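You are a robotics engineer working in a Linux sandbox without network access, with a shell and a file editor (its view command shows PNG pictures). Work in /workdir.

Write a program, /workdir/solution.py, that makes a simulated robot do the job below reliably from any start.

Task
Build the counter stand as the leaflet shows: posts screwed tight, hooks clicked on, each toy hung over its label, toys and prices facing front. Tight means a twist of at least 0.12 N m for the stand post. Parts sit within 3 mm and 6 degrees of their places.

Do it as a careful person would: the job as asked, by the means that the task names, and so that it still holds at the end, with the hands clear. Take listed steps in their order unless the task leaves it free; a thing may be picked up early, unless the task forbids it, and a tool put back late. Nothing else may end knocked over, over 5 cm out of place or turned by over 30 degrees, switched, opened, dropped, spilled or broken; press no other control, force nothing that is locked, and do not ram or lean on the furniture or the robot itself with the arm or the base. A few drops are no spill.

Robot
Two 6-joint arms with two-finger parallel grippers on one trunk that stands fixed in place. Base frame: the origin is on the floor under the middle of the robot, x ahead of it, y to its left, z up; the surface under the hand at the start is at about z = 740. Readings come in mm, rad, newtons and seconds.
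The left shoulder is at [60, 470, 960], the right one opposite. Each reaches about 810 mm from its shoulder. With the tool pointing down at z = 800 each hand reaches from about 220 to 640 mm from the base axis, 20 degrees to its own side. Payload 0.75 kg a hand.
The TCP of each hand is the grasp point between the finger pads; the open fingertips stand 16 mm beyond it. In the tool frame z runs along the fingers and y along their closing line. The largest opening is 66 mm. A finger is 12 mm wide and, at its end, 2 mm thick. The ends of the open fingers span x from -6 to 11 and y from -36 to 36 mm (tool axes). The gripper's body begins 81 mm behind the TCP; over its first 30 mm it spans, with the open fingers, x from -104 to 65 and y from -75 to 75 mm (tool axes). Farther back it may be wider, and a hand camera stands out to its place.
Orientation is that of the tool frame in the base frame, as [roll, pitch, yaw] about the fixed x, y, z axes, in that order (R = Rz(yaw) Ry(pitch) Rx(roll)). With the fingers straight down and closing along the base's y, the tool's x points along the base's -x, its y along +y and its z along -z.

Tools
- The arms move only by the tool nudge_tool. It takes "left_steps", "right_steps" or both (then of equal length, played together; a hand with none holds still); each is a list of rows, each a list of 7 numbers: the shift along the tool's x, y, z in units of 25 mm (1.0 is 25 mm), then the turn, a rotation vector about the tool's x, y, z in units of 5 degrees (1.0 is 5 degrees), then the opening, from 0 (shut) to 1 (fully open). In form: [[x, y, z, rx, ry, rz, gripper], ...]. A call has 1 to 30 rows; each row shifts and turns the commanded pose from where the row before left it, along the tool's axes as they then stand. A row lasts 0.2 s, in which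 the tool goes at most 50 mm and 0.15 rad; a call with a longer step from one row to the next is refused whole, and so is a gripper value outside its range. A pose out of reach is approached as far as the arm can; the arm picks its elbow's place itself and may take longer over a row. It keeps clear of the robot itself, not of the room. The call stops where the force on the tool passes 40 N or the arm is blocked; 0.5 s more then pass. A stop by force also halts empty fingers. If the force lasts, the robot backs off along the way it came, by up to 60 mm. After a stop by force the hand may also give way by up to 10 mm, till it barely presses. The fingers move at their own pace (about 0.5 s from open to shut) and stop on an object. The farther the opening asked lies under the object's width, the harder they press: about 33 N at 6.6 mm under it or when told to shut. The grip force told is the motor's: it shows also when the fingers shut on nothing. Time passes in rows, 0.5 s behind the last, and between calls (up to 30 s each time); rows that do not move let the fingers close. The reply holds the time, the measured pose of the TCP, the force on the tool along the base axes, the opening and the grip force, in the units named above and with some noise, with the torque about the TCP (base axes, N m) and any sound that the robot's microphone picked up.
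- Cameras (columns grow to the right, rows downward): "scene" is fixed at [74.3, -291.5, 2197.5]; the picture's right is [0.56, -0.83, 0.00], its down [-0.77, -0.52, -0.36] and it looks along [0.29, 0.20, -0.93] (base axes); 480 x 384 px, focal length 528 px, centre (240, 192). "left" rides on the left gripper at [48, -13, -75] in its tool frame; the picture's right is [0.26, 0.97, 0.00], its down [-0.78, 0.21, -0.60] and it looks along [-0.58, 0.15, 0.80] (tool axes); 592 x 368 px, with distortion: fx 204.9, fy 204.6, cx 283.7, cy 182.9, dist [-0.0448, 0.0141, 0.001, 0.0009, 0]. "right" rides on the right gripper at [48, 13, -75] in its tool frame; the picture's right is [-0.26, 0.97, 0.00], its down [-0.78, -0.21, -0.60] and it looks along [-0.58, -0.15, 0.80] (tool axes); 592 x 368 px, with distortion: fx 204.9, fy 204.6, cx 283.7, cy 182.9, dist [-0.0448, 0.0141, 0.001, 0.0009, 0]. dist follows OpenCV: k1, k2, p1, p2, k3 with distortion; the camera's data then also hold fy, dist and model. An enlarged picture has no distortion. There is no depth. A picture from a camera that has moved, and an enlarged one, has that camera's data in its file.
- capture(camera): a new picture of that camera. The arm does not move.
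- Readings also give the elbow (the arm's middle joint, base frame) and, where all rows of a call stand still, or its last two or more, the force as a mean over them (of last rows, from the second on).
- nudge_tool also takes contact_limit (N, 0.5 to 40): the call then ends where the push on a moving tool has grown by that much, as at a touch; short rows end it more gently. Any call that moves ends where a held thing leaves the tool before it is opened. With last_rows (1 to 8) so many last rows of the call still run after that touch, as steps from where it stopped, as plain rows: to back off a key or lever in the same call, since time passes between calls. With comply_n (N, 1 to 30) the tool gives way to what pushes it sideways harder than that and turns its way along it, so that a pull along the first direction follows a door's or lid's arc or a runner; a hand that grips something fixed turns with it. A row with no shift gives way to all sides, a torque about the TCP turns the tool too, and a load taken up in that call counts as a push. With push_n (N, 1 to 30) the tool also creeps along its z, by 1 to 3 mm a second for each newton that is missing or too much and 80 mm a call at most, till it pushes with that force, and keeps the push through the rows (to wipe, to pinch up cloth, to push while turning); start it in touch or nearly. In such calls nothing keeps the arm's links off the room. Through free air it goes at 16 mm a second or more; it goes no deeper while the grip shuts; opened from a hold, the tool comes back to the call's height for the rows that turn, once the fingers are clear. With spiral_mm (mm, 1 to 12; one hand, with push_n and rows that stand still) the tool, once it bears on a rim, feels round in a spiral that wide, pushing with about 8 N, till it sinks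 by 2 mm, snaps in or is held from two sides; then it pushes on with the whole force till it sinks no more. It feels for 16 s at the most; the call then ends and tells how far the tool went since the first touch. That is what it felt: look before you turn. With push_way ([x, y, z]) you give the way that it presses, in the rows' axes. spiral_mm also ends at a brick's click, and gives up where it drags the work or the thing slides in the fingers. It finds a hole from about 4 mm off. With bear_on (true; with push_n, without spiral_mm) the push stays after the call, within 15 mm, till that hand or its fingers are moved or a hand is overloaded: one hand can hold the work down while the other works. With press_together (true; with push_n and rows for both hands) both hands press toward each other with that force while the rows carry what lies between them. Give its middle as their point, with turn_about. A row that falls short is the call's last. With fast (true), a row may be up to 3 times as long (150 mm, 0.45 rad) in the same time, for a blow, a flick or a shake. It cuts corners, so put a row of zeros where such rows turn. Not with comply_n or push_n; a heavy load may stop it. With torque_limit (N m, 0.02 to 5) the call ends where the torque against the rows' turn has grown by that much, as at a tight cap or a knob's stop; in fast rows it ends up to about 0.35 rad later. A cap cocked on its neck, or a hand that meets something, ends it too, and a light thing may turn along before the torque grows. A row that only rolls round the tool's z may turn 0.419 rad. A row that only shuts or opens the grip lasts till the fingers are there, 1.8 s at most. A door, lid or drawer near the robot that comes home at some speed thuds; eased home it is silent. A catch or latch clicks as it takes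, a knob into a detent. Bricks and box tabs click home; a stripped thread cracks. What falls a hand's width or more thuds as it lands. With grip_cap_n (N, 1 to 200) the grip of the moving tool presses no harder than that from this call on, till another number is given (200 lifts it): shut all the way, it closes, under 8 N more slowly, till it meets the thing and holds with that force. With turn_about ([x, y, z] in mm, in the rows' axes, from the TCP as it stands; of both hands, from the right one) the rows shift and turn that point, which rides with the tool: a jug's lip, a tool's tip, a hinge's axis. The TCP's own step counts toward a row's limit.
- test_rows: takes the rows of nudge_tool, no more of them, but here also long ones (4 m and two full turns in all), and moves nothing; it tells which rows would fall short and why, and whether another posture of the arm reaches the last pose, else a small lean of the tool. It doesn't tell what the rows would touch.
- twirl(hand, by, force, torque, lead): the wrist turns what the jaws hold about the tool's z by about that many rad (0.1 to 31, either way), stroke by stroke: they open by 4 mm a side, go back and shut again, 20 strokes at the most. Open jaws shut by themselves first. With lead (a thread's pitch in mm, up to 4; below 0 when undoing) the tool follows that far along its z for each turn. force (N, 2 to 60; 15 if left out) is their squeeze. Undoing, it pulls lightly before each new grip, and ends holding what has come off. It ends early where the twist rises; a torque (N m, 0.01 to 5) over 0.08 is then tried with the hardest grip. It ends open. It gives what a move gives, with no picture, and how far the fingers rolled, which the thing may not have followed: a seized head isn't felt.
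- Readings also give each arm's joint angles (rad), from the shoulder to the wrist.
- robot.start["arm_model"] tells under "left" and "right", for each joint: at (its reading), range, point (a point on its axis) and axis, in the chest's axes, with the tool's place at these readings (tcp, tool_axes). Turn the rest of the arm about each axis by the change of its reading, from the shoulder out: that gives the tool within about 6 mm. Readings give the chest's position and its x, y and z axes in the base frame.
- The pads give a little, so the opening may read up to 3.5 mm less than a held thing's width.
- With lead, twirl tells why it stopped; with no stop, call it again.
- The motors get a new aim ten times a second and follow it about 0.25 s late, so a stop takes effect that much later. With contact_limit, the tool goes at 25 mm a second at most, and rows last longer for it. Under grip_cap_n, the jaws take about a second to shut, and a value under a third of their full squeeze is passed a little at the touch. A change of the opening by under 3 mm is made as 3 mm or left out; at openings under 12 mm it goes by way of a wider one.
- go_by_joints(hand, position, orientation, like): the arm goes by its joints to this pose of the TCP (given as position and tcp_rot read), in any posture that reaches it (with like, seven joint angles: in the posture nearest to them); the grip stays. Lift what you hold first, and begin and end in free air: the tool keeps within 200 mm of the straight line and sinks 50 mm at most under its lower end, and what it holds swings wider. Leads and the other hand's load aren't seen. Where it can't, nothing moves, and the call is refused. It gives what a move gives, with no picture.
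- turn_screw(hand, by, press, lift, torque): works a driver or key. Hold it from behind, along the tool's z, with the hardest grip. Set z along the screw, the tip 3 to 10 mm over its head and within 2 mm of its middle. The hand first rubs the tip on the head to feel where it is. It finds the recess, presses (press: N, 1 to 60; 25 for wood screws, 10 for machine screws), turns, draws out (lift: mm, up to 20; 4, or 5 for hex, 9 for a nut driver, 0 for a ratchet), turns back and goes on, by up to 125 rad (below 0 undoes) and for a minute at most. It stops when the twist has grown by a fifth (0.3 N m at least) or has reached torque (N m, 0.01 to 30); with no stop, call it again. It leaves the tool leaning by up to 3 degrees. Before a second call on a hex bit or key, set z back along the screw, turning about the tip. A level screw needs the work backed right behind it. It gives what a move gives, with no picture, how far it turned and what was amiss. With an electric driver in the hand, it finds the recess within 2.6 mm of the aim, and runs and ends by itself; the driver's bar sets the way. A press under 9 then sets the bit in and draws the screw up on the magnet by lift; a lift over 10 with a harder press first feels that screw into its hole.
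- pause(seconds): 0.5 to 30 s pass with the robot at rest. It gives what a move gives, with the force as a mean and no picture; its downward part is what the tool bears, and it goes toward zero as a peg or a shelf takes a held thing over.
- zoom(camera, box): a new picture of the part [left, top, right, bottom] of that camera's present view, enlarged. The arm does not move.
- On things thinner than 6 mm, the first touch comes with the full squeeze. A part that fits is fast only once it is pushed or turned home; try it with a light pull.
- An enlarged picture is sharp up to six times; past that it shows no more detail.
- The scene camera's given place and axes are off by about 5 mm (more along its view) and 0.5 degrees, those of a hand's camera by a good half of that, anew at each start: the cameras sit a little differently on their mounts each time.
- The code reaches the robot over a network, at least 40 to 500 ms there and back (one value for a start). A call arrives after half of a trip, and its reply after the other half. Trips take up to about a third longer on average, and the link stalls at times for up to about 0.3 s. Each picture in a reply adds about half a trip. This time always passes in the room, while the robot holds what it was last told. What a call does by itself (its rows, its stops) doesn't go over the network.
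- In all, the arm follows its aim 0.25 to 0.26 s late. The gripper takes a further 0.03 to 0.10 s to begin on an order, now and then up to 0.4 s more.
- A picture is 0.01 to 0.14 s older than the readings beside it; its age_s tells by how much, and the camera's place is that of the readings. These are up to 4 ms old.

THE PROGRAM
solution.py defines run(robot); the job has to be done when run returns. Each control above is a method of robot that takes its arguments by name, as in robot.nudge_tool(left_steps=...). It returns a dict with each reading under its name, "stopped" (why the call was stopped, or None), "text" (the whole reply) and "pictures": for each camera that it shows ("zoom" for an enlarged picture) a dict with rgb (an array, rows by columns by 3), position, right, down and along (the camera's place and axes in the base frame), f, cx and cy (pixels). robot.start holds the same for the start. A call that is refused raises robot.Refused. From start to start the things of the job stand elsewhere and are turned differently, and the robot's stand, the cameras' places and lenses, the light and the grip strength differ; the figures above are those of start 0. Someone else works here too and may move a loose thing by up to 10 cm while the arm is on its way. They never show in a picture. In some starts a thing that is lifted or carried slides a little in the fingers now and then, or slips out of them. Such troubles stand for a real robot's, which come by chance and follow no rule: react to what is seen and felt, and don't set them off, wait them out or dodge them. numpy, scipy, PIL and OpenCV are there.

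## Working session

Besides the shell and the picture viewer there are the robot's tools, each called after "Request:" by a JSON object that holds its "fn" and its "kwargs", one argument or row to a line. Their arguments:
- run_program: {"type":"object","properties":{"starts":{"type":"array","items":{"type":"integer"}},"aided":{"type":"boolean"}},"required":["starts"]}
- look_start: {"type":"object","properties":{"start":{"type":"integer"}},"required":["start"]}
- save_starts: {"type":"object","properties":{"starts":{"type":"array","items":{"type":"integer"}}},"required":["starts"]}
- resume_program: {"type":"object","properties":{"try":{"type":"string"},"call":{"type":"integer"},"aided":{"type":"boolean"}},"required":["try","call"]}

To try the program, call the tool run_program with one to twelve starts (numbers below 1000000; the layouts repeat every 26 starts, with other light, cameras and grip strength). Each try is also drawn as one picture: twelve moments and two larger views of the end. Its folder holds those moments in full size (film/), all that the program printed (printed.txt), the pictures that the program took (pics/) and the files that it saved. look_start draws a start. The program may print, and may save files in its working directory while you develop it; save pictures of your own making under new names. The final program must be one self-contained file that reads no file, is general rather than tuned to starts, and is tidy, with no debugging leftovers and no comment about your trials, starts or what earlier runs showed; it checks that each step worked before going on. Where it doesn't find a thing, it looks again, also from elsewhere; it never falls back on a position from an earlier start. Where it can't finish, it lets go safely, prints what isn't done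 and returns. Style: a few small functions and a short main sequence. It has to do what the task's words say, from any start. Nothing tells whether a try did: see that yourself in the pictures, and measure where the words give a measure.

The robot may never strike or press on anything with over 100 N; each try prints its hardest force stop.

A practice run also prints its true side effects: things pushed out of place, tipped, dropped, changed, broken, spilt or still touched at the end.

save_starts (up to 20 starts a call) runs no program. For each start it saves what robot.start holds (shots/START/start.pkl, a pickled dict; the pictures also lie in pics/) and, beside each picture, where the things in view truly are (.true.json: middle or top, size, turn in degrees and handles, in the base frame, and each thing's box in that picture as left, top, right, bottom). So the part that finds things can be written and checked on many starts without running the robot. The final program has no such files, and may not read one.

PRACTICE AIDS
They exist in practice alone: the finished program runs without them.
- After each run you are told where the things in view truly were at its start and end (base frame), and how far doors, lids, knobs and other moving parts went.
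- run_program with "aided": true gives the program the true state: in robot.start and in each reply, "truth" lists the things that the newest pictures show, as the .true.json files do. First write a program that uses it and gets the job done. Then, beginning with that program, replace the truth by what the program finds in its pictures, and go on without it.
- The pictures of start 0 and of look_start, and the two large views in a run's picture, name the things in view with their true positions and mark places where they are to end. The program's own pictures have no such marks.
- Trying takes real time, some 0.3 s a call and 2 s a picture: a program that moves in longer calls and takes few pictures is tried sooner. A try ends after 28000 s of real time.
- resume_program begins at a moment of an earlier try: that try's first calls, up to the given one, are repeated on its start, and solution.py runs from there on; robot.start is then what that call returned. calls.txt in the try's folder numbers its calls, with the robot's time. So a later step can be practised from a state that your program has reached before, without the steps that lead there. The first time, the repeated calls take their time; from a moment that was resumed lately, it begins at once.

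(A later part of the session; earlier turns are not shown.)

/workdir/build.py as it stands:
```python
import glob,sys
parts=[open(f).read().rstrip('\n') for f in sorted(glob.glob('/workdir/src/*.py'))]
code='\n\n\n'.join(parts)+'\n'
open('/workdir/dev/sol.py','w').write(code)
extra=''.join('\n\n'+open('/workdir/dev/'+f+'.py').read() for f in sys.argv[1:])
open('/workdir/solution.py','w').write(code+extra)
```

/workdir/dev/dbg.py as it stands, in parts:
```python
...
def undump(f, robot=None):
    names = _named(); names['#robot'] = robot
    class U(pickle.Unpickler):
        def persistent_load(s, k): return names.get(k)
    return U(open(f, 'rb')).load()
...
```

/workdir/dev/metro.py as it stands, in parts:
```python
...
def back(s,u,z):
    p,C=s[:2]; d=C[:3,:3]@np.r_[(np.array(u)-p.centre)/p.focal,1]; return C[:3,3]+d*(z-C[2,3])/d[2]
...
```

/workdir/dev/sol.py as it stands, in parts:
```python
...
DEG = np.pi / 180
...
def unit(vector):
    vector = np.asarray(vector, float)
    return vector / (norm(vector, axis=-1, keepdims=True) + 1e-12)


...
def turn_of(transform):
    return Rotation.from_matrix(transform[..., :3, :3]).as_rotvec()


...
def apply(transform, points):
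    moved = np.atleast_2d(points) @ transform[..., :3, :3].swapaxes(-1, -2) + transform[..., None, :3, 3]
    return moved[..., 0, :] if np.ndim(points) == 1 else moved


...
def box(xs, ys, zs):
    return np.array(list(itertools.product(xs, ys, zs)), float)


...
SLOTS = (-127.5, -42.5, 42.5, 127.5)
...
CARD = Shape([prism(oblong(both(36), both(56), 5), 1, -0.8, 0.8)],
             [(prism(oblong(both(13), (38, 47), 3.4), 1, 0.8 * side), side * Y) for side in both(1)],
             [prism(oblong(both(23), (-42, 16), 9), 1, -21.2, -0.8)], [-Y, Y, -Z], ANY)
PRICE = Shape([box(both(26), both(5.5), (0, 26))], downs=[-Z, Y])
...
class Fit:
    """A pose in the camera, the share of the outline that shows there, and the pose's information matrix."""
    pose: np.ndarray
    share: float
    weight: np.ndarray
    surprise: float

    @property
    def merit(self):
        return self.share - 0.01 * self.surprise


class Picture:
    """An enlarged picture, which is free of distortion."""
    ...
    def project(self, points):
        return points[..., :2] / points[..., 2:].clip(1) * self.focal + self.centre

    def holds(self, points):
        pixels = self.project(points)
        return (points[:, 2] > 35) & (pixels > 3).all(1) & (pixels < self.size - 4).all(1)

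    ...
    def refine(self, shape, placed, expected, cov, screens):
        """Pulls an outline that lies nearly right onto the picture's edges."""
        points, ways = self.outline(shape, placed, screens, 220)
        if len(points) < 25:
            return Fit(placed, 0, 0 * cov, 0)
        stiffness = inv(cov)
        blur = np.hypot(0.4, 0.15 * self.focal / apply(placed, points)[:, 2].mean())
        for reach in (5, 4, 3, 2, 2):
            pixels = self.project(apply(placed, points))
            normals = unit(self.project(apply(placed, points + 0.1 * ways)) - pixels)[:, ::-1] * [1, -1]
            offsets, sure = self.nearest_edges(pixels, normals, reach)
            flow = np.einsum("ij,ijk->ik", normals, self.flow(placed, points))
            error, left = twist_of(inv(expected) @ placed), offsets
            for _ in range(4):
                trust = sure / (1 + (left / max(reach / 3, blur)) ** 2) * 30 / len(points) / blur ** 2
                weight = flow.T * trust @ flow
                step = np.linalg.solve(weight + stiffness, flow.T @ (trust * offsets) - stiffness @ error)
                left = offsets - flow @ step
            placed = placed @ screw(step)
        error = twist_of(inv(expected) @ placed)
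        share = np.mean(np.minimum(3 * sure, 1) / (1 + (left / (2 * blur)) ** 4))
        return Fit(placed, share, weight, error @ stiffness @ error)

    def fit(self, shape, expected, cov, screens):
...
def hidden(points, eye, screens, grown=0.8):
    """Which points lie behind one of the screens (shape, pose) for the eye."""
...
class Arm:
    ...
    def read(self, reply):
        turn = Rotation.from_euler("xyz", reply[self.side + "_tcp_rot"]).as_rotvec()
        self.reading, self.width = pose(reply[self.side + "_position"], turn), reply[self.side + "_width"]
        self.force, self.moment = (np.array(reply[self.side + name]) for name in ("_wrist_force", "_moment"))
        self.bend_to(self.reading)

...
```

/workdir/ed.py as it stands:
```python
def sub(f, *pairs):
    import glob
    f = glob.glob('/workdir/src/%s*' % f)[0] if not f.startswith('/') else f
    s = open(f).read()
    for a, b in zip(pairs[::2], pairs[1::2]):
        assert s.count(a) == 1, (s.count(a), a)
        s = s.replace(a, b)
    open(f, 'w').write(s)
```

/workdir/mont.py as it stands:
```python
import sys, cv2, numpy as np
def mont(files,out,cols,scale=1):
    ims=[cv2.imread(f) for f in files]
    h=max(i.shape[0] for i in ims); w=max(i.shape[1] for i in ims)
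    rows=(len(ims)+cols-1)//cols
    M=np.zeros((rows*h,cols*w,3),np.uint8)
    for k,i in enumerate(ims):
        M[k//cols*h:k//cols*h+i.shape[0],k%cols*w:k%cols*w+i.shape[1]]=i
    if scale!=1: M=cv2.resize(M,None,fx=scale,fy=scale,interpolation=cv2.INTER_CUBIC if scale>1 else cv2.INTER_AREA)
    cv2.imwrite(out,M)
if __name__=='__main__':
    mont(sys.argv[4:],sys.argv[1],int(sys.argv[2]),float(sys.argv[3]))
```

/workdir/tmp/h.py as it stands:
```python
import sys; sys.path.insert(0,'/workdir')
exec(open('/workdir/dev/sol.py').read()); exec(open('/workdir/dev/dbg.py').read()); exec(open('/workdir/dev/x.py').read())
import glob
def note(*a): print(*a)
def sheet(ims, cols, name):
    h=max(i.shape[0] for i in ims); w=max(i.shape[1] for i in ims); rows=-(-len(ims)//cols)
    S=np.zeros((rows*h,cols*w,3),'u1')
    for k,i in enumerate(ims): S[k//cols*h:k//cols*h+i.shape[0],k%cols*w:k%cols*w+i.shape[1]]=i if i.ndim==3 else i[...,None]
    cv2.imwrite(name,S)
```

View /workdir/tmp/a.jpg

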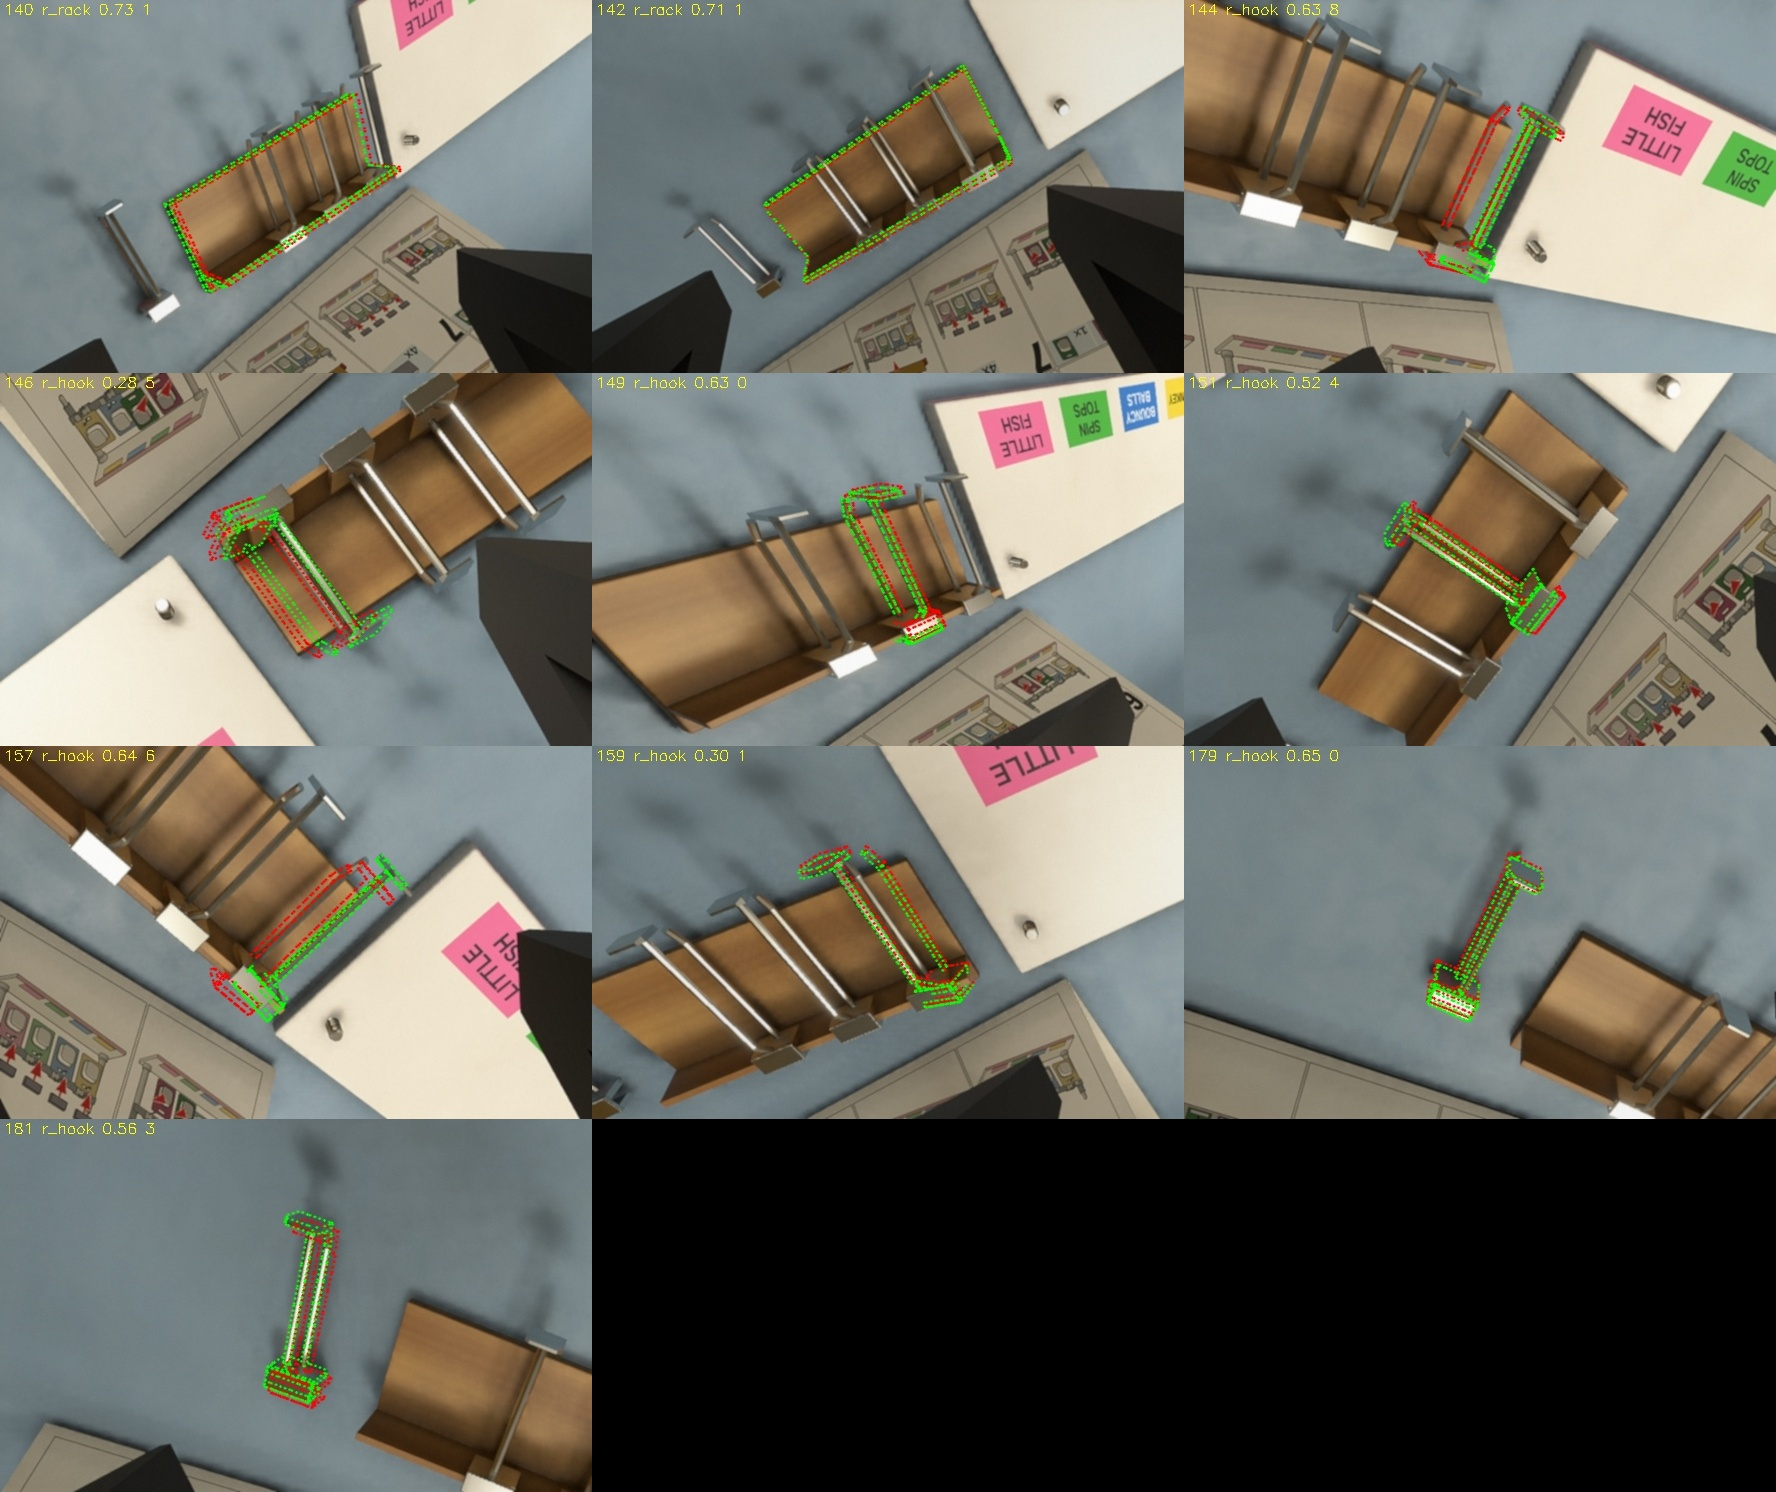

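```bash
cd /workdir && python - <<'E'
from ed import sub
sub('40','''    surprise: float

    @property
    def merit(self):
        return self.share - 0.01 * self.surprise
''','''    surprise: float
    merit: float
''','Fit(placed, 0, 0 * cov, 0)','Fit(placed, 0, 0 * cov, 0, -1)',
'''        return Fit(placed, share, weight, error @ stiffness @ error)
''','''        gaps, surprise = norm(np.diff(pixels, axis=0), axis=1), error @ stiffness @ error
        length = gaps.clip(0, 3 * np.median(gaps)).sum() / (6 * shape.radius * scale)
        return Fit(placed, share, weight, surprise, (share - 0.25) * length - 0.012 * surprise)
''','''        stiffness = inv(cov)
        blur = np.hypot(0.4, 0.15 * self.focal / apply(placed, points)[:, 2].mean())
''','''        stiffness, scale = inv(cov), self.focal / apply(placed, points)[:, 2].mean()
        blur = np.hypot(0.4, 0.15 * scale)
''')
E
python build.py dbg x e9
cat > tmp/t4.py <<'E'
exec(open('/workdir/tmp/h.py').read())
ims=[]
for f in sorted(glob.glob('runs/029_*/fits/*_hook.pkl')):
    d=undump(f); old=d['fit']; p=Picture(d['data'])
    fit=p.fit(d['shape'],d['expected'],d['cov'],d['screens']); r=p.refine(d['shape'],d['expected'],d['expected'],d['cov'],d['screens'])
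    print(f[14:16],f[22:26],'old %.2f new %.2f m %.2f sur %.1f | direct %.2f m %.2f'%(old.share,fit.share,fit.merit,fit.surprise,r.share,r.merit), (turn_of(inv(d['expected'])@fit.pose)/DEG).round(), (turn_of(inv(d['expected'])@old.pose)/DEG).round())
E
python tmp/t4.py
```

```text
22 0112 old 0.74 new 0.71 m 1.33 sur 2.1 | direct 0.22 m -0.09 [-2. -3.  1.] [-2. -2.  1.]
22 0114 old 0.74 new 0.71 m 1.18 sur 1.2 | direct 0.72 m 1.18 [-0. -0. -0.] [-0. -0. -0.]
22 0116 old 0.77 new 0.72 m 1.34 sur 3.4 | direct 0.19 m -0.17 [-2. -2. -0.] [-2.  2. -0.]
22 0118 old 0.74 new 0.74 m 0.82 sur 3.1 | direct 0.74 m 0.82 [ 0. -1. -0.] [ 0. -1. -0.]
22 0140 old 0.83 new 0.76 m 0.85 sur 0.3 | direct 0.76 m 0.85 [-2. -3.  1.] [-3.  1.  2.]
22 0142 old 0.87 new 0.84 m 0.79 sur 14.2 | direct 0.68 m 0.57 [ 2. -2. -2.] [ 2. -2. -2.]
22 0144 old 0.76 new 0.71 m 1.24 sur 0.1 | direct 0.76 m 1.19 [-1. -2.  0.] [-1.  1.  0.]
22 0146 old 0.77 new 0.77 m 1.09 sur 1.2 | direct 0.77 m 1.09 [ 1.  0. -1.] [ 1.  0. -1.]
25 0144 old 0.63 new 0.58 m 0.47 sur 9.7 | direct 0.52 m 0.46 [ 2. 37. -0.] [-2. 31.  1.]
25 0146 old 0.28 new 0.29 m 0.04 sur 5.3 | direct 0.20 m -0.13 [-1. -0. -0.] [-1. -0. -0.]
25 0149 old 0.63 new 0.63 m 1.03 sur 0.1 | direct 0.63 m 1.03 [ 1. -1. -1.] [ 1. -1. -1.]
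25 0151 old 0.52 new 0.63 m 0.90 sur 4.0 | direct 0.45 m 0.31 [-1.  0.  1.] [-1.  0.  0.]
25 0153 old 0.64 new 0.55 m 0.68 sur 0.8 | direct 0.49 m 0.42 [ 1. -7. -0.] [-2.  1. -0.]
25 0155 old 0.62 new 0.57 m 0.79 sur 0.2 | direct 0.57 m 0.79 [ 0.  0. -0.] [ 0. -0.  0.]
25 0157 old 0.64 new 0.66 m 0.56 sur 7.3 | direct 0.27 m 0.04 [ 1. 29. -1.] [ 1. 26. -1.]
25 0159 old 0.30 new 0.28 m 0.09 sur 0.5 | direct 0.27 m 0.06 [-1.  0.  0.] [-1.  0.  0.]
25 0161 old 0.18 new 0.18 m -0.03 sur 0.5 | direct 0.18 m -0.03 [ 3.  3. -3.] [ 3.  3. -3.]
25 0163 old 0.18 new 0.18 m -0.08 sur 0.1 | direct 0.18 m -0.08 [ 2. -1. -1.] [ 2. -1. -1.]
25 0171 old 0.35 new 0.52 m 0.37 sur 12.8 | direct 0.25 m -0.00 [ -4. -21. -19.] [ -1. -13. -28.]
25 0179 old 0.65 new 0.65 m 1.09 sur 0.3 | direct 0.65 m 1.09 [ 2.  3. -1.] [ 2.  3. -1.]
25 0181 old 0.56 new 0.59 m 0.82 sur 4.0 | direct 0.43 m 0.42 [-1.  1.  0.] [-1.  0.  0.]
25 0207 old 0.52 new 0.53 m 0.52 sur 12.0 | direct 0.36 m 0.25 [-6. -3. -1.] [ 0. -4. -0.]
25 0209 old 0.00 new 0.00 m -1.00 sur 0.0 | direct 0.00 m -1.00 [ 0. -0. -0.] [ 0. -0. -0.]
25 0211 old 0.50 new 0.54 m 0.81 sur 1.7 | direct 0.28 m 0.09 [-1.  3. -2.] [-7.  3. -8.]
31 0130 old 0.70 new 0.69 m 1.19 sur 0.4 | direct 0.70 m 1.19 [1. 1. 1.] [1. 1. 0.]
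31 0132 old 0.72 new 0.72 m 1.36 sur 1.3 | direct 0.72 m 1.36 [-0. -0. -0.] [-0. -0. -0.]
31 0134 old 0.72 new 0.72 m 1.21 sur 0.1 | direct 0.72 m 1.21 [0. 1. 0.] [0. 1. 0.]
31 0136 old 0.79 new 0.79 m 1.22 sur 1.6 | direct 0.79 m 1.22 [-1. -0.  0.] [-1. -0.  0.]
31 0138 old 0.73 new 0.73 m 1.12 sur 0.1 | direct 0.73 m 1.12 [0. 1. 0.] [0. 1. 0.]
31 0140 old 0.67 new 0.66 m 0.95 sur 2.9 | direct 0.65 m 0.91 [-1. -0.  1.] [-1. -0.  1.]
31 0142 old 0.68 new 0.72 m 1.22 sur 0.3 | direct 0.60 m 0.85 [-0.  1.  1.] [ 1. -1. -0.]
31 0144 old 0.74 new 0.75 m 1.35 sur 5.9 | direct 0.45 m 0.55 [-1.  0.  1.] [-1.  0.  1.]
35 0137 old 0.75 new 0.72 m 0.99 sur 0.4 | direct 0.75 m 0.95 [-2.  4. -0.] [-1.  3. -0.]
35 0139 old 0.77 new 0.77 m 1.29 sur 1.0 | direct 0.77 m 1.29 [ 0. -0. -0.] [ 0. -0. -0.]
35 0141 old 0.80 new 0.57 m 0.60 sur 0.1 | direct 0.57 m 0.60 [ 1.  4. -1.] [ 0. -0. -1.]
35 0143 old 0.70 new 0.69 m 1.09 sur 8.6 | direct 0.48 m 0.41 [-1.  1.  1.] [-1.  1.  0.]
35 0145 old 0.70 new 0.70 m 1.13 sur 0.1 | direct 0.70 m 1.13 [-1.  3.  0.] [-1.  3.  0.]
35 0147 old 0.74 new 0.74 m 1.27 sur 0.7 | direct 0.74 m 1.27 [ 0. -0.  0.] [ 0. -0.  0.]
35 0149 old 0.70 new 0.70 m 1.04 sur 0.2 | direct 0.54 m 0.64 [-0. -1. -1.] [-0.  1. -1.]
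35 0151 old 0.75 new 0.76 m 1.35 sur 2.8 | direct 0.75 m 1.32 [-1.  1.  0.] [-0. -1.  0.]
```

```bash
cd /workdir && cat > tmp/t5.py <<'E'
exec(open('/workdir/tmp/h.py').read())
seen=set()
for f in sorted(glob.glob('runs/02[79]_*/fits/*_base.pkl')):
    key=f[:16]+f[27]
    if key in seen: continue
    try: d=undump(f)
    except Exception as e: print(e); continue
    fit=d['fit']; p=Picture(d['data'])
    P=np.array([(x+28,-28,12) for x in SLOTS]+[(0,20,12),(0,100,0)],float); Q=apply(fit.pose,P)
    if not p.holds(Q).all() or hidden(Q,np.zeros(3),[s for s in d['screens'] if s[0]]).any(): continue
    seen.add(key); u=p.project(Q).round().astype(int); c=p.rgb[u[:,1],u[:,0]]
    print(key[5:],cv2.cvtColor(c[None],cv2.COLOR_RGB2HSV)[0].tolist())
E
python tmp/t5.py; ls runs/024*/fits/*card.jpg runs/025*/fits/*card.jpg 2>/dev/null| tr '\n' ' '; python mont.py tmp/a.jpg 4 0.7 runs/024*/fits/*card.jpg
```

```text
027_start0/_ [[23, 206, 241], [107, 151, 182], [55, 143, 170], [172, 133, 227], [22, 39, 241], [96, 31, 155]]
027_start12s [[21, 209, 242], [107, 139, 162], [52, 147, 154], [175, 151, 188], [15, 67, 242], [75, 11, 138]]
027_start12l [[24, 193, 233], [107, 155, 186], [57, 139, 165], [172, 133, 184], [28, 26, 231], [97, 46, 160]]
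027_start12r [[26, 196, 203], [107, 165, 187], [59, 129, 166], [170, 123, 166], [57, 11, 222], [99, 65, 162]]
027_start22s [[25, 200, 186], [107, 161, 182], [58, 135, 161], [168, 119, 199], [47, 11, 204], [101, 59, 148]]
027_start22l [[24, 175, 182], [107, 146, 168], [57, 126, 160], [169, 118, 201], [25, 14, 199], [102, 55, 148]]
027_start22r [[23, 198, 204], [106, 154, 185], [56, 142, 167], [170, 129, 216], [27, 21, 216], [99, 45, 154]]
027_start25l [[24, 186, 253], [107, 150, 217], [55, 153, 197], [171, 135, 252], [22, 30, 255], [98, 32, 183]]
027_start25r [[25, 161, 239], [107, 135, 189], [54, 136, 184], [172, 121, 238], [22, 27, 240], [96, 29, 170]]
027_start8/_ [[24, 208, 223], [107, 170, 176], [57, 145, 157], [171, 136, 215], [20, 35, 211], [102, 44, 146]]
027_start9/_ [[24, 212, 224], [107, 171, 183], [58, 142, 160], [170, 131, 208], [28, 21, 203], [100, 56, 149]]
029_start22l [[24, 170, 220], [108, 132, 209], [57, 128, 189], [169, 125, 239], [100, 3, 249], [101, 56, 179]]
029_start22r [[24, 194, 227], [107, 152, 207], [57, 137, 198], [170, 125, 242], [28, 19, 243], [102, 46, 179]]
029_start22s [[25, 186, 188], [107, 161, 184], [58, 132, 166], [168, 114, 202], [54, 6, 207], [101, 62, 156]]
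029_start25l [[26, 163, 255], [107, 149, 205], [56, 151, 186], [171, 133, 244], [21, 31, 252], [96, 34, 179]]
029_start25r [[25, 159, 242], [108, 128, 197], [54, 138, 183], [172, 129, 234], [24, 21, 246], [95, 27, 169]]
029_start31l [[24, 163, 252], [107, 146, 206], [57, 135, 197], [170, 124, 254], [27, 11, 255], [101, 42, 195]]
029_start31r [[30, 152, 255], [106, 157, 248], [62, 127, 231], [165, 105, 254], [0, 0, 255], [103, 71, 235]]
029_start31s [[27, 191, 240], [106, 169, 216], [59, 137, 192], [169, 118, 237], [39, 18, 239], [98, 54, 184]]
029_start35l [[27, 179, 253], [106, 133, 217], [55, 134, 213], [171, 125, 254], [150, 1, 255], [93, 26, 194]]
029_start35r [[24, 187, 234], [106, 144, 189], [55, 138, 174], [173, 130, 220], [22, 28, 237], [92, 27, 160]]
029_start35s [[24, 183, 251], [106, 142, 201], [55, 138, 187], [172, 128, 238], [23, 31, 246], [93, 32, 168]][ WARN:0@0.008] global loadsave.cpp:275 findDecoder imread_('runs/024*/fits/*card.jpg'): can't open/read file: check file path/integrity
Traceback (most recent call last):
  File "/workdir/mont.py", line 12, in <module>
    mont(sys.argv[4:],sys.argv[1],int(sys.argv[2]),float(sys.argv[3]))
    ~~~~^^^^^^^^^^^^^^^^^^^^^^^^^^^^^^^^^^^^^^^^^^^^^^^^^^^^^^^^^^^^^^
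  File "/workdir/mont.py", line 4, in mont
    h=max(i.shape[0] for i in ims); w=max(i.shape[1] for i in ims)
  File "/workdir/mont.py", line 4, in <genexpr>
    h=max(i.shape[0] for i in ims); w=max(i.shape[1] for i in ims)
          ^^^^^^^
AttributeError: 'NoneType' object has no attribute 'shape'
```

View /workdir/tmp/a.jpg

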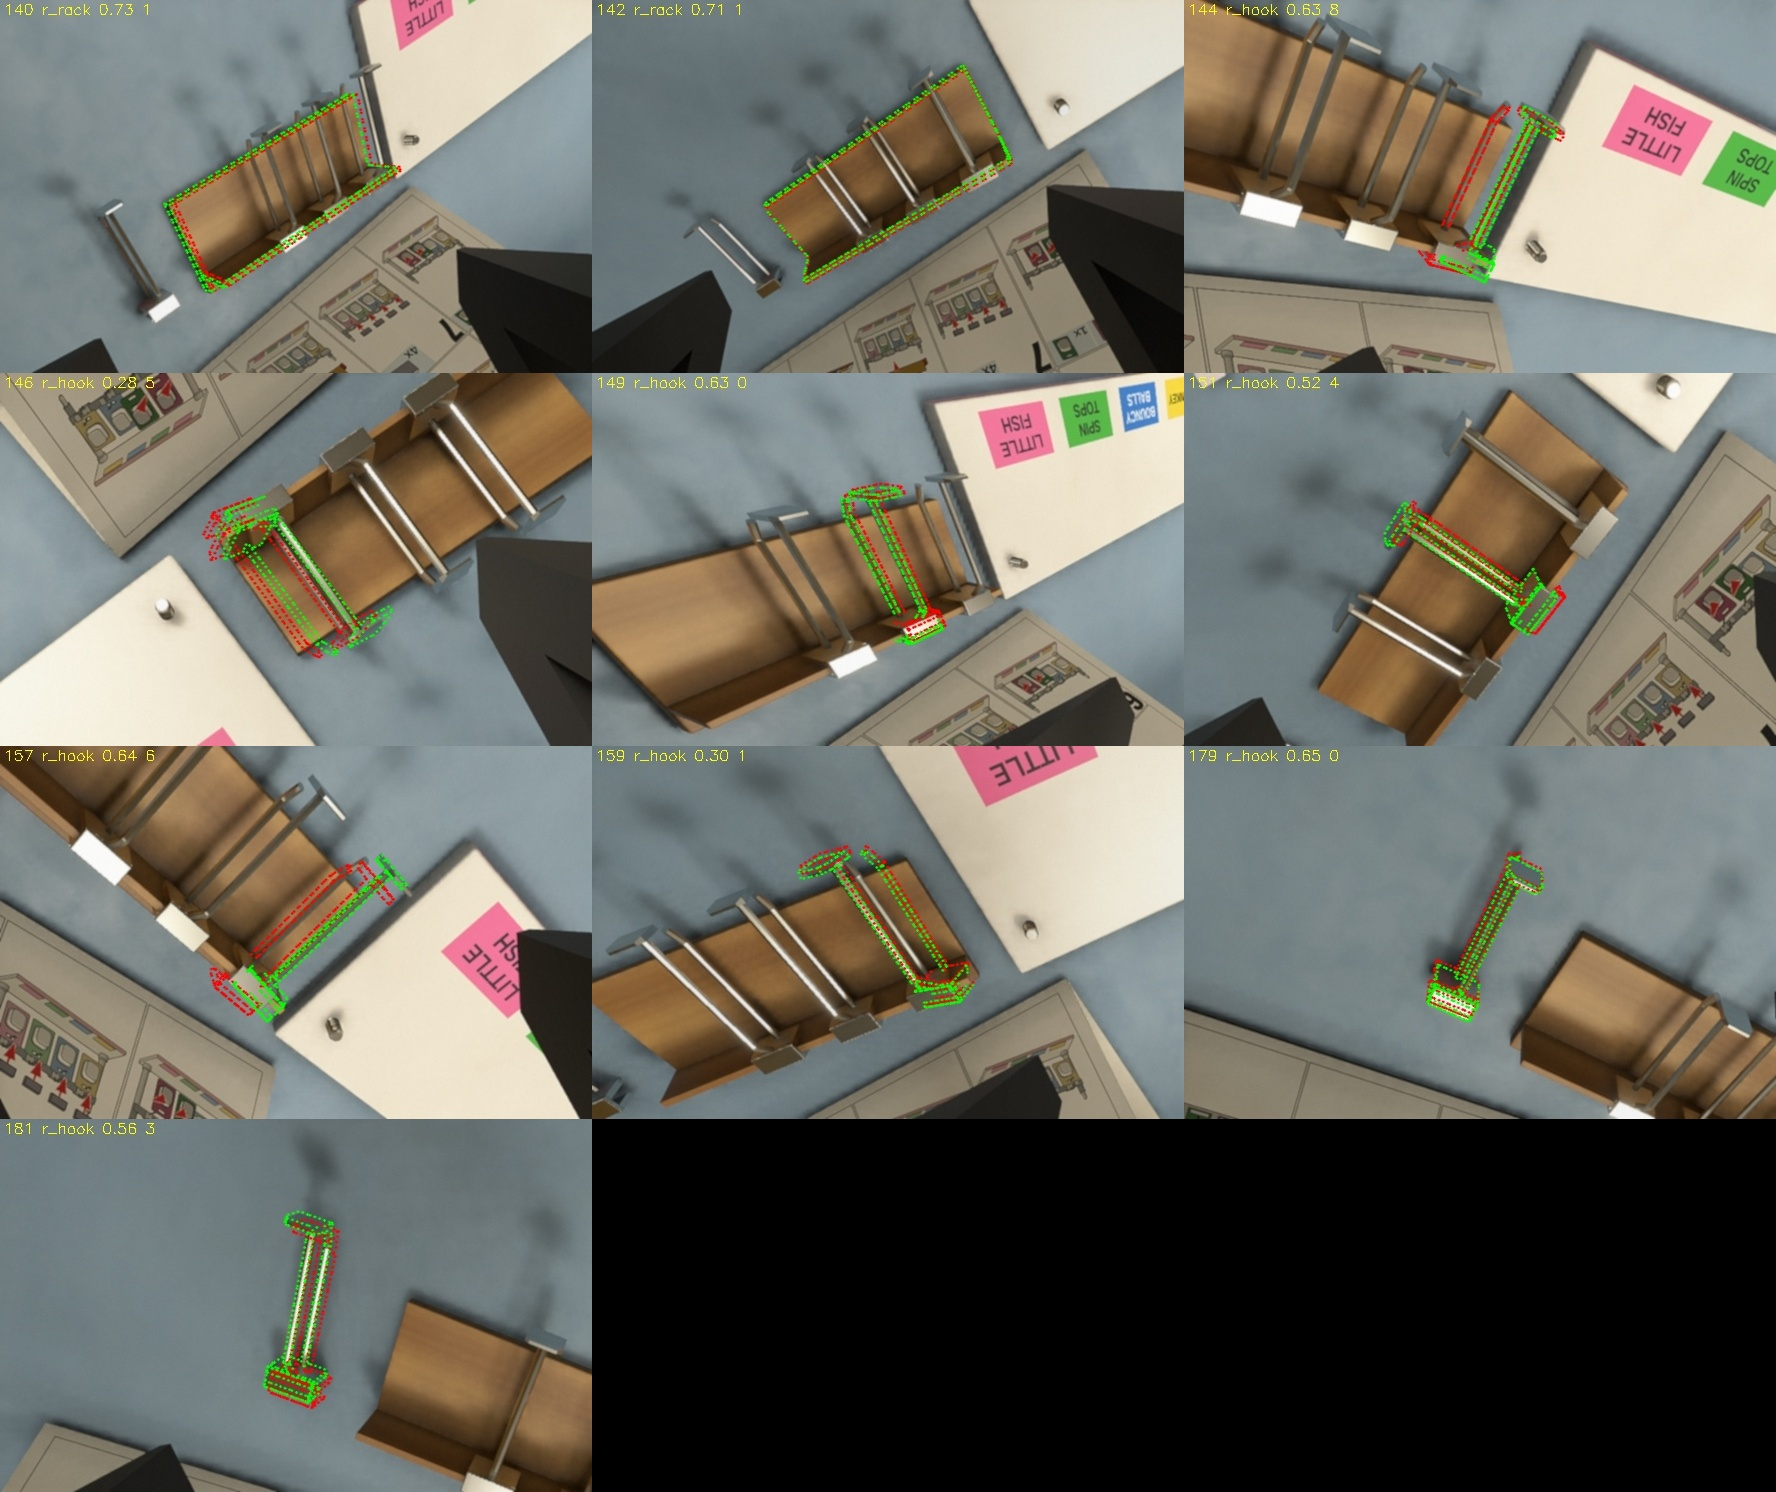

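```bash
cd /workdir && cat > src/45_print.py <<'E'
# ------------------------------------------------------------------------------------------- reading what is printed

TOYS = [("MONKEY", 25, 27), ("BOUNCY BALLS", 27.5, 107), ("SPIN TOPS", 26.5, 58), ("LITTLE FISH", 26.5, 170)]


def ink_of(shape, *lines):
    """The ink on a shape's broad face, at 2 pixels a mm. Each line is (words, left, right, top, bottom)."""
    face = np.zeros((2 * (shape.high - shape.low))[::-2].round().astype(int), "f4")
    for words, *bounds in lines:
        ink = cv2.putText(np.zeros((90, 700), "u1"), words, (10, 65), cv2.FONT_HERSHEY_SIMPLEX, 2, 255, 7)
        x, y, width, height = cv2.boundingRect(ink)
        left, right, top, bottom = np.rint(np.multiply(bounds, [2, 2, -2, -2]) + 2 * shape.high[[0, 0, 2, 2]]).astype(int)
        face[top:bottom, left:right] = cv2.resize(ink[y:y + height, x:x + width], (right - left, bottom - top),
                                                  interpolation=cv2.INTER_AREA)
    return cv2.GaussianBlur(face, (0, 0), 1.2)


def face_in(picture, shape, placed, screens):
    """A straight view of the broad face that a shape turns to the camera, and a mask of what shows of it."""
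    xs, zs = (np.arange(shape.high[k] - 0.25, shape.low[k], -0.5) for k in (0, 2))
    side = np.sign(inv(placed)[1, 3])
    points = apply(placed, box(zs, [side * shape.high[1]], side * xs)[:, ::-1])
    shows = (picture.holds(points) & ~hidden(points, np.zeros(3), screens, 2)).reshape(len(zs), -1)
    pixels = picture.project(points).astype("f4").reshape(len(zs), -1, 2)
    return cv2.remap(picture.rgb, pixels, None, cv2.INTER_CUBIC), np.pad(shows[6:-6, 6:-6], 6)


def agreement(rgb, shows, ink):
    """How well (-1 to 1) the fine dark strokes on a face agree with the ink that is expected there."""
    grey = rgb[..., 1].astype("f4") + 5
    dark = cv2.GaussianBlur(1 - grey / cv2.morphologyEx(grey, cv2.MORPH_CLOSE, np.ones((11, 11))), (0, 0), 1)
    return unit(dark[shows] - dark[shows].mean()) @ unit(ink[shows] - ink[shows].mean()) if shows.sum() > 150 else 0


CARD_INKS = [ink_of(CARD, (title, -26.5, 26.5, 33.5, bottom), ("I" * 24, -15.5, 17, -16.5, -31), ("3+", -29, -20.5, -38.5, -47.5))
             for title, bottom, _ in TOYS]
PRICE_INK = ink_of(PRICE, ("9", -17.5, -8.5, 16.5, 6.5), ("90", -7, 2, 12.5, 7))


def read_card(rgb, shows, front):
    """How much a face looks like each toy's card: the front by its colour, the back by its title and bar code."""
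    if front:
        hue, saturation, _ = cv2.cvtColor(rgb, cv2.COLOR_RGB2HSV)[shows].T.astype(int)
        return np.array([np.sum((abs(hue - toy[2]) < 8) & (saturation > 85)) for toy in TOYS]) / (len(hue) + 200)
    rows = np.arange(len(rgb))[:, None]
    return np.array([agreement(rgb, shows & (rows > 46) & (rows < 57), ink) + agreement(rgb, shows & (rows > 130), ink)
                     for ink in CARD_INKS]) / 2


def read_price(rgb, shows, front):
    """How much a face looks like a price holder's printed front, or like its blank back."""
    printed = agreement(rgb, shows, PRICE_INK)
    return np.array([printed if front else 0.7 - max(printed, 0.35)])
E
python build.py dbg x e9
cat > tmp/t6.py <<'E'
exec(open('/workdir/tmp/h.py').read())
for pat,read in (('card',read_card),('price_holder',read_price)):
  for f in sorted(glob.glob('runs/029_*/fits/*_%s.pkl'%pat)):
    d=undump(f); fit=d['fit']; S=d['shape']
    if fit.share<0.47: continue
    p=Picture(d['data']); t=time.time(); rgb,m=face_in(p,S,fit.pose,d['screens'])
    print(f[14:16],f[22:26],'%.2f c%.2f m%.2f'%(fit.share,abs(unit(inv(fit.pose)[:3,3]-S.middle)[1]),m.mean()),read(rgb,m,False),read(rgb,m,True),'upside',read(rgb[::-1,::-1],m[::-1,::-1],pat!='card').max().round(2))
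print(time.time()-t)
E
python tmp/t6.py
```

```text
22 0087 0.92 c0.84 m0.73 [0.75 0.44 0.55 0.38] [0.01 0.   0.   0.  ] upside 0.21
22 0089 0.92 c0.86 m0.87 [0.76 0.48 0.58 0.42] [0. 0. 0. 0.] upside 0.25
22 0091 0.99 c0.95 m0.80 [0.57 0.76 0.57 0.53] [0. 0. 0. 0.] upside 0.12
22 0093 0.83 c0.68 m0.87 [0.55 0.73 0.55 0.51] [0. 0. 0. 0.] upside 0.15
22 0131 0.74 c0.86 m0.87 [0.16 0.17 0.17 0.31] [0.   0.   0.36 0.  ] upside 0.09
22 0133 0.74 c0.84 m0.86 [0.32 0.39 0.31 0.48] [0.   0.   0.36 0.  ] upside 0.19
22 0135 0.88 c0.90 m0.82 [0.16 0.2  0.16 0.21] [0.01 0.   0.55 0.  ] upside 0.32
22 0137 0.92 c0.91 m0.38 [0.08 0.03 0.02 0.06] [0.   0.   0.68 0.  ] upside 0.26
25 0064 0.96 c0.83 m0.87 [0.79 0.51 0.6  0.43] [0. 0. 0. 0.] upside 0.25
25 0066 0.94 c0.89 m0.87 [0.8  0.51 0.6  0.44] [0. 0. 0. 0.] upside 0.22
25 0068 0.48 c0.79 m0.87 [-0.24 -0.23 -0.2  -0.17] [0. 0. 0. 0.] upside -0.17
25 0105 0.70 c0.90 m0.87 [0.52 0.61 0.55 0.44] [0. 0. 0. 0.] upside 0.09
25 0107 0.72 c0.83 m0.87 [0.52 0.61 0.54 0.44] [0. 0. 0. 0.] upside 0.12
25 0114 0.71 c0.85 m0.77 [-0.07  0.02  0.03  0.09] [0. 0. 0. 0.] upside 0.11
25 0116 0.48 c0.94 m0.76 [-0.2  -0.07 -0.12 -0.08] [0. 0. 0. 0.] upside -0.02
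25 0120 0.58 c0.03 m0.71 [0.18 0.1  0.14 0.03] [0. 0. 0. 0.] upside 0.19
25 0122 0.60 c0.02 m0.37 [0.07 0.11 0.02 0.08] [0. 0. 0. 0.] upside -0.04
25 0124 0.74 c0.03 m0.25 [ 0.04 -0.09 -0.07  0.  ] [0. 0. 0. 0.] upside -0.01
25 0126 0.83 c0.01 m0.16 [-0.06 -0.06 -0.06 -0.06] [0. 0. 0. 0.] upside 0.12
31 0092 0.92 c0.86 m0.87 [0.55 0.52 0.72 0.45] [0. 0. 0. 0.] upside 0.18
31 0095 0.94 c0.82 m0.86 [0.56 0.53 0.72 0.43] [0. 0. 0. 0.] upside 0.19
31 0097 0.98 c0.88 m0.87 [0.55 0.76 0.57 0.52] [0. 0. 0. 0.] upside 0.19
31 0099 0.99 c0.92 m0.87 [0.58 0.75 0.57 0.51] [0. 0. 0. 0.] upside 0.18
31 0101 0.80 c0.83 m0.58 [-0.12 -0.12 -0.05 -0.08] [0. 0. 0. 0.] upside -0.15
31 0103 0.58 c0.73 m0.28 [-0.03 -0.07 -0.01 -0.05] [0. 0. 0. 0.] upside 0.01
31 0105 0.84 c0.74 m0.87 [0.51 0.55 0.48 0.67] [0. 0. 0. 0.] upside 0.14
31 0107 0.96 c0.89 m0.84 [0.53 0.57 0.5  0.68] [0. 0. 0. 0.] upside 0.1
35 0096 0.96 c0.87 m0.82 [0.5  0.73 0.52 0.48] [0. 0. 0. 0.] upside 0.21
35 0098 0.79 c0.79 m0.87 [0.58 0.76 0.58 0.52] [0. 0. 0. 0.] upside 0.18
35 0100 0.91 c0.79 m0.87 [0.52 0.55 0.49 0.68] [0. 0. 0. 0.] upside 0.13
35 0102 0.92 c0.85 m0.45 [0.53 0.58 0.52 0.69] [0. 0. 0. 0.] upside 0.04
35 0104 0.98 c0.93 m0.87 [0.79 0.51 0.6  0.44] [0. 0. 0. 0.] upside 0.21
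35 0106 0.77 c0.70 m0.47 [0.39 0.1  0.19 0.01] [0. 0. 0. 0.] upside 0.09
35 0112 0.66 c0.03 m0.77 [-0.13 -0.09 -0.12 -0.08] [0. 0. 0. 0.] upside 0.13
35 0175 0.79 c0.67 m0.70 [0.52 0.53 0.73 0.43] [0. 0. 0. 0.] upside 0.15
35 0177 0.80 c0.72 m0.71 [0.56 0.55 0.82 0.42] [0.01 0.   0.   0.  ] upside 0.15
22 0096 0.95 c0.40 m0.68 [0.35] [0.17] upside 0.08
22 0098 0.87 c0.42 m0.68 [-0.19] [0.89] upside -0.1
22 0100 0.89 c0.02 m0.68 [0.35] [-0.03] upside -0.03
22 0102 0.97 c0.26 m0.09 [0.35] [0.] upside 0.03
22 0104 0.89 c0.55 m0.68 [0.35] [0.02] upside 0.26
22 0106 0.96 c0.10 m0.68 [0.35] [-0.12] upside -0.09
22 0108 0.89 c0.55 m0.68 [0.35] [0.02] upside 0.21
22 0110 0.96 c0.19 m0.68 [0.35] [0.] upside 0.1
25 0071 0.82 c0.37 m0.68 [-0.2] [0.9] upside -0.11
25 0073 0.78 c0.31 m0.68 [-0.2] [0.9] upside -0.11
25 0075 0.92 c0.42 m0.68 [0.35] [0.09] upside 0.25
25 0077 0.91 c0.07 m0.68 [0.35] [0.16] upside 0.18
25 0080 0.96 c0.56 m0.68 [-0.2] [0.9] upside -0.09
25 0082 0.88 c0.02 m0.68 [0.35] [0.18] upside -0.04
25 0086 0.54 c0.01 m0.68 [0.35] [-0.13] upside 0.19
25 0088 0.52 c0.17 m0.68 [0.35] [-0.22] upside -0.24
31 0110 0.80 c0.09 m0.68 [0.35] [-0.05] upside -0.07
31 0112 0.88 c0.15 m0.68 [0.35] [0.27] upside -0.09
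31 0114 0.94 c0.53 m0.60 [-0.21] [0.91] upside -0.11
31 0116 0.95 c0.11 m0.68 [-0.02] [0.72] upside -0.16
31 0118 0.98 c0.58 m0.68 [-0.21] [0.91] upside -0.1
31 0120 0.96 c0.09 m0.68 [0.23] [0.47] upside -0.11
31 0122 0.87 c0.04 m0.06 [0.35] [0.24] upside 0.0
31 0126 0.99 c0.28 m0.68 [-0.16] [0.86] upside -0.11
31 0128 0.94 c0.40 m0.68 [0.35] [-0.02] upside 0.08
35 0117 0.93 c0.52 m0.68 [-0.2] [0.9] upside -0.08
35 0119 0.97 c0.26 m0.68 [-0.15] [0.85] upside -0.13
35 0121 0.83 c0.14 m0.68 [0.35] [0.11] upside -0.15
35 0123 0.71 c0.54 m0.68 [0.35] [0.01] upside 0.15
35 0125 0.76 c0.56 m0.66 [0.09] [0.61] upside -0.15
35 0129 0.90 c0.50 m0.68 [0.35] [0.01] upside 0.2
35 0131 0.87 c0.29 m0.68 [-0.17] [0.87] upside -0.11
35 0133 0.60 c0.18 m0.36 [0.27] [0.43] upside -0.18
35 0165 0.97 c0.56 m0.68 [-0.19] [0.89] upside -0.11
35 0167 0.98 c0.24 m0.68 [0.35] [-0.12] upside 0.13
0.005437374114990234
```

```bash
cd /workdir && for r in 019 020 021; do echo $r; grep -h FELT runs/${r}_start5/log.txt | awk '{printf "%s/%s ", $5, $6} END {print ""}'; grep -h SWING runs/${r}_start5/log.txt; done; ./lg 021_start5 'STEP|SET|TEXT' 150 | head -20;  ./lg 024_start5 'STEP|SET|TEXT|PUSH|PICK' 150 | head -20; ./lg 025_start5 'STEP|SET|TEXT|PUSH|PICK' 150 | head -30; ./lg 026_start5 'STEP|SET|TEXT|PICK' 150 | head -20
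```

```text
019

020
19.7/[ 19.7/[ 19.7/[ 19.4/[0. 19.4/[0.01 19.4/[-0.01 19.7/[ 19.7/[-0.07 19.4/[ 19.4/[ 19.4/[-0.1 19.0/[-0.1 19.0/[ 13.6/[0.14 
[334 697s c1] SWING [  0   0   0   0   0  18  18  60   0   0   6  54  66  66  54  54 138 138]
[366 771s c1] SWING [  0   0   0   0   0  18  18  60   0   0   6  54  66  66  54  54 138 132]
[398 852s c1] SWING [  0   0   0   0   0  18  18  60   0   0   6  54  66  66  54  54 138 132]
[429 931s c2] SWING [  0   0   0   0   0  18  18  60   0   0   6  54  66  66  54  54 138 132]
[458 1010s c2] SWING [  0   0   0   0   0  18  18  60   0   0   6  54  66  66  54  54 138 132]
[481 1066s c3] SWING [ 0  0  0 12  0 24]
021
19.0/-0.04 19.0/0.0 19.0/-0.08 19.0/0.0 19.0/0.01 19.0/-0.01 19.0/-0.09 19.0/0.03 19.0/0.01 19.0/0.0 19.0/-0.06 19.0/-0.01 19.0/-0.06 19.0/0.01 19.0/-0.13 19.0/0.02 19.0/-0.01 19.0/-0.02 19.0/0.01 19.0/-0.07 19.0/-0.09 19.0/-0.04 19.0/0.03 19.0/-0.04 19.0/0.05 19.0/-0.01 19.0/-0.06 19.0/-0.02 19.0/-0.06 19.0/-0.02 19.0/0.04 19.0/0.01 19.0/0.24 19.0/0.13 19.0/0.17 19.0/-0.04 19.0/0.15 19.0/0.14 19.0/-0.14 19.0/0.25 19.0/0.15 19.0/0.21 19.0/0.19 19.0/0.11 
[334 697s c1] SWING [  0   0   0   0   0  18  18  60   0   0   6  54  66  66  54  54 138 138]
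[456 959s c2] SWING [ 0  6  0 18  0]
[456 959s c2] TEXT ['taken']
[457 959s c2] TEXT ['taken']
[516 1054s c6] STEP (array([[-0.3 , -0.73, 71.98],
[518 1057s c6] STEP (array([[0.13, -2.13, 35.84],
[520 1060s c6] STEP (array([[-0.91, -1.37, 3.58],
[524 1064s c7] SET bar0 (array([[0 , -2.31, -0.68],
[546 0s c6] PICK hook1 1 0 0 57 3.1752834193001602 2.0200341240002855 29
[574 1174s c7] STEP [[-0.4, 1.8, 17.6]] [1.9, -0.8, 0.9] [-4.5 -6.2 -1.2]
[576 1177s c7] STEP [[-1.2, 1.3, 4.2]] [0.7, 0.2, 0.4] [3 4.5 1.3]
[580 1180s c8] SET hook1 (array([[1.16, 0.98, 1.01]]), array([2.3 , -3.49, 0.02]))
[586 1189s c8] PUSH 0 [2.1 1.1 2.3] (array([[0.43, 1.39, 1.04]]), array([1.71, -2.94, 0.26]))
[588 1191s c8] PUSH 5 [-0.3 -0.5 4.6] (array([[0.72, 1.44, 0.77]]), array([1.97, -2.59, 0.08]))
[589 1193s c8] TEXT ['heard: snap']
[590 1193s c8] PUSH 10 [-2.3 -3.8 9.3] (array([[0.62, 1.76, -0.29]]), array([2.52, -1.83, 0.32]))
[592 1195s c8] PUSH 15 [4.6 2 14] (array([[1.49, 1.86, -0.51]]), array([1.17, -2.32, 0.28]))
[594 1197s c8] PUSH 20 [4.5 3.4 17.1] (array([[1.9 , 1.96, -0.83]]), array([1.04, -2.48, 0.3]))
[596 1199s c8] PUSH 26 [5.3 3.6 22.9] (array([[1.92, 2.03, -0.66]]), array([1.17, -2.42, 0.41]))
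[597 0s c1] PICK card2 0 6 0 8 5.203963897746725 2.0561329788195732 80
[632 1274s c2] STEP [[-0.9, -38.8, 7.0]] [-0.3, 0.3, -0.5] [-1.3 0.7 -1.9]
[634 1276s c2] STEP [[-0.7, -29.5, 3.5]] [-0.4, 0.2, -0.1] [0.7 -0.3 -0.1]
[636 1280s c2] STEP [[0.4, 0.4, 3.4]] [-0.2, -0.3, -0.0] [5 -4.6 0]
[638 1281s c2] STEP [[0.1, 0.9, 1.6]] [0.0, -0.1, 0.0] [4 -3.1 -0.3]
[642 1286s c2] SET card2 (array([[0.13, -0.11, 1.56]]), array([-0.53, 0.65, 0.09]))
[642 1286s c3] PICK holder0 1 0 0 36 3.8510626477836234 1.3991953789396083 36
[669 1331s c4] STEP [[0.1, -0.4, 9.1]] [-0.0, 0.0, -0.3] [-0.3 1.5 -1.8]
[671 1333s c4] STEP [[-0.2, -0.4, 2.5]] [0.0, 0.2, -0.2] [-1.5 -0.1 -0.5]
[675 1336s c5] SET holder0 (array([[-0.39, -0.35, 2.53]]), array([0.71, 0.28, -0.02]))
[685 1353s c5] PUSH 0 [3.1 2 1.8] (array([[-0.25, -0.16, 1.86]]), array([0.77, 0.37, -0.06]))
[687 1355s c5] PUSH 4 [-3.1 -2.7 0.1] (array([[0.31, 0.59, 1.8]]), array([5.37, 1.8 , 0.12]))
[689 1357s c5] PUSH 8 [4.6 1.7 9.5] (array([[0.54, 0.07, 1.59]]), array([2.78, 0.51, 0.05]))
[691 1359s c5] PUSH 12 [-1.6 -0.6 8.2] (array([[1.04, 0.56, 1.38]]), array([5.78, 1.39, 0.17]))
[693 1360s c5] PUSH 16 [4.7 3.8 13] (array([[1.07, 0.26, 1.46]]), array([4.11, 1.15, 0.15]))
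[703 1379s c2] PICK sign0 0 0 1 57 10.057274051192127 6.079471889808033 157
[742 1438s c5] STEP [[-0.1, -0.4, 15.2], [-0.2, -0.0, 13.1]] [-0.9, 0.3, 0.1] [2.4 -0.7 -1.2]
[744 1440s c5] STEP [[0.1, -0.1, 3.8], [0.1, -0.3, 3.0]] [0.1, 0.1, -0.0] [7.1 -2.4 3.9]
[748 1444s c5] SET sign0 (array([[-0.17, -1.36, 4.38],
```

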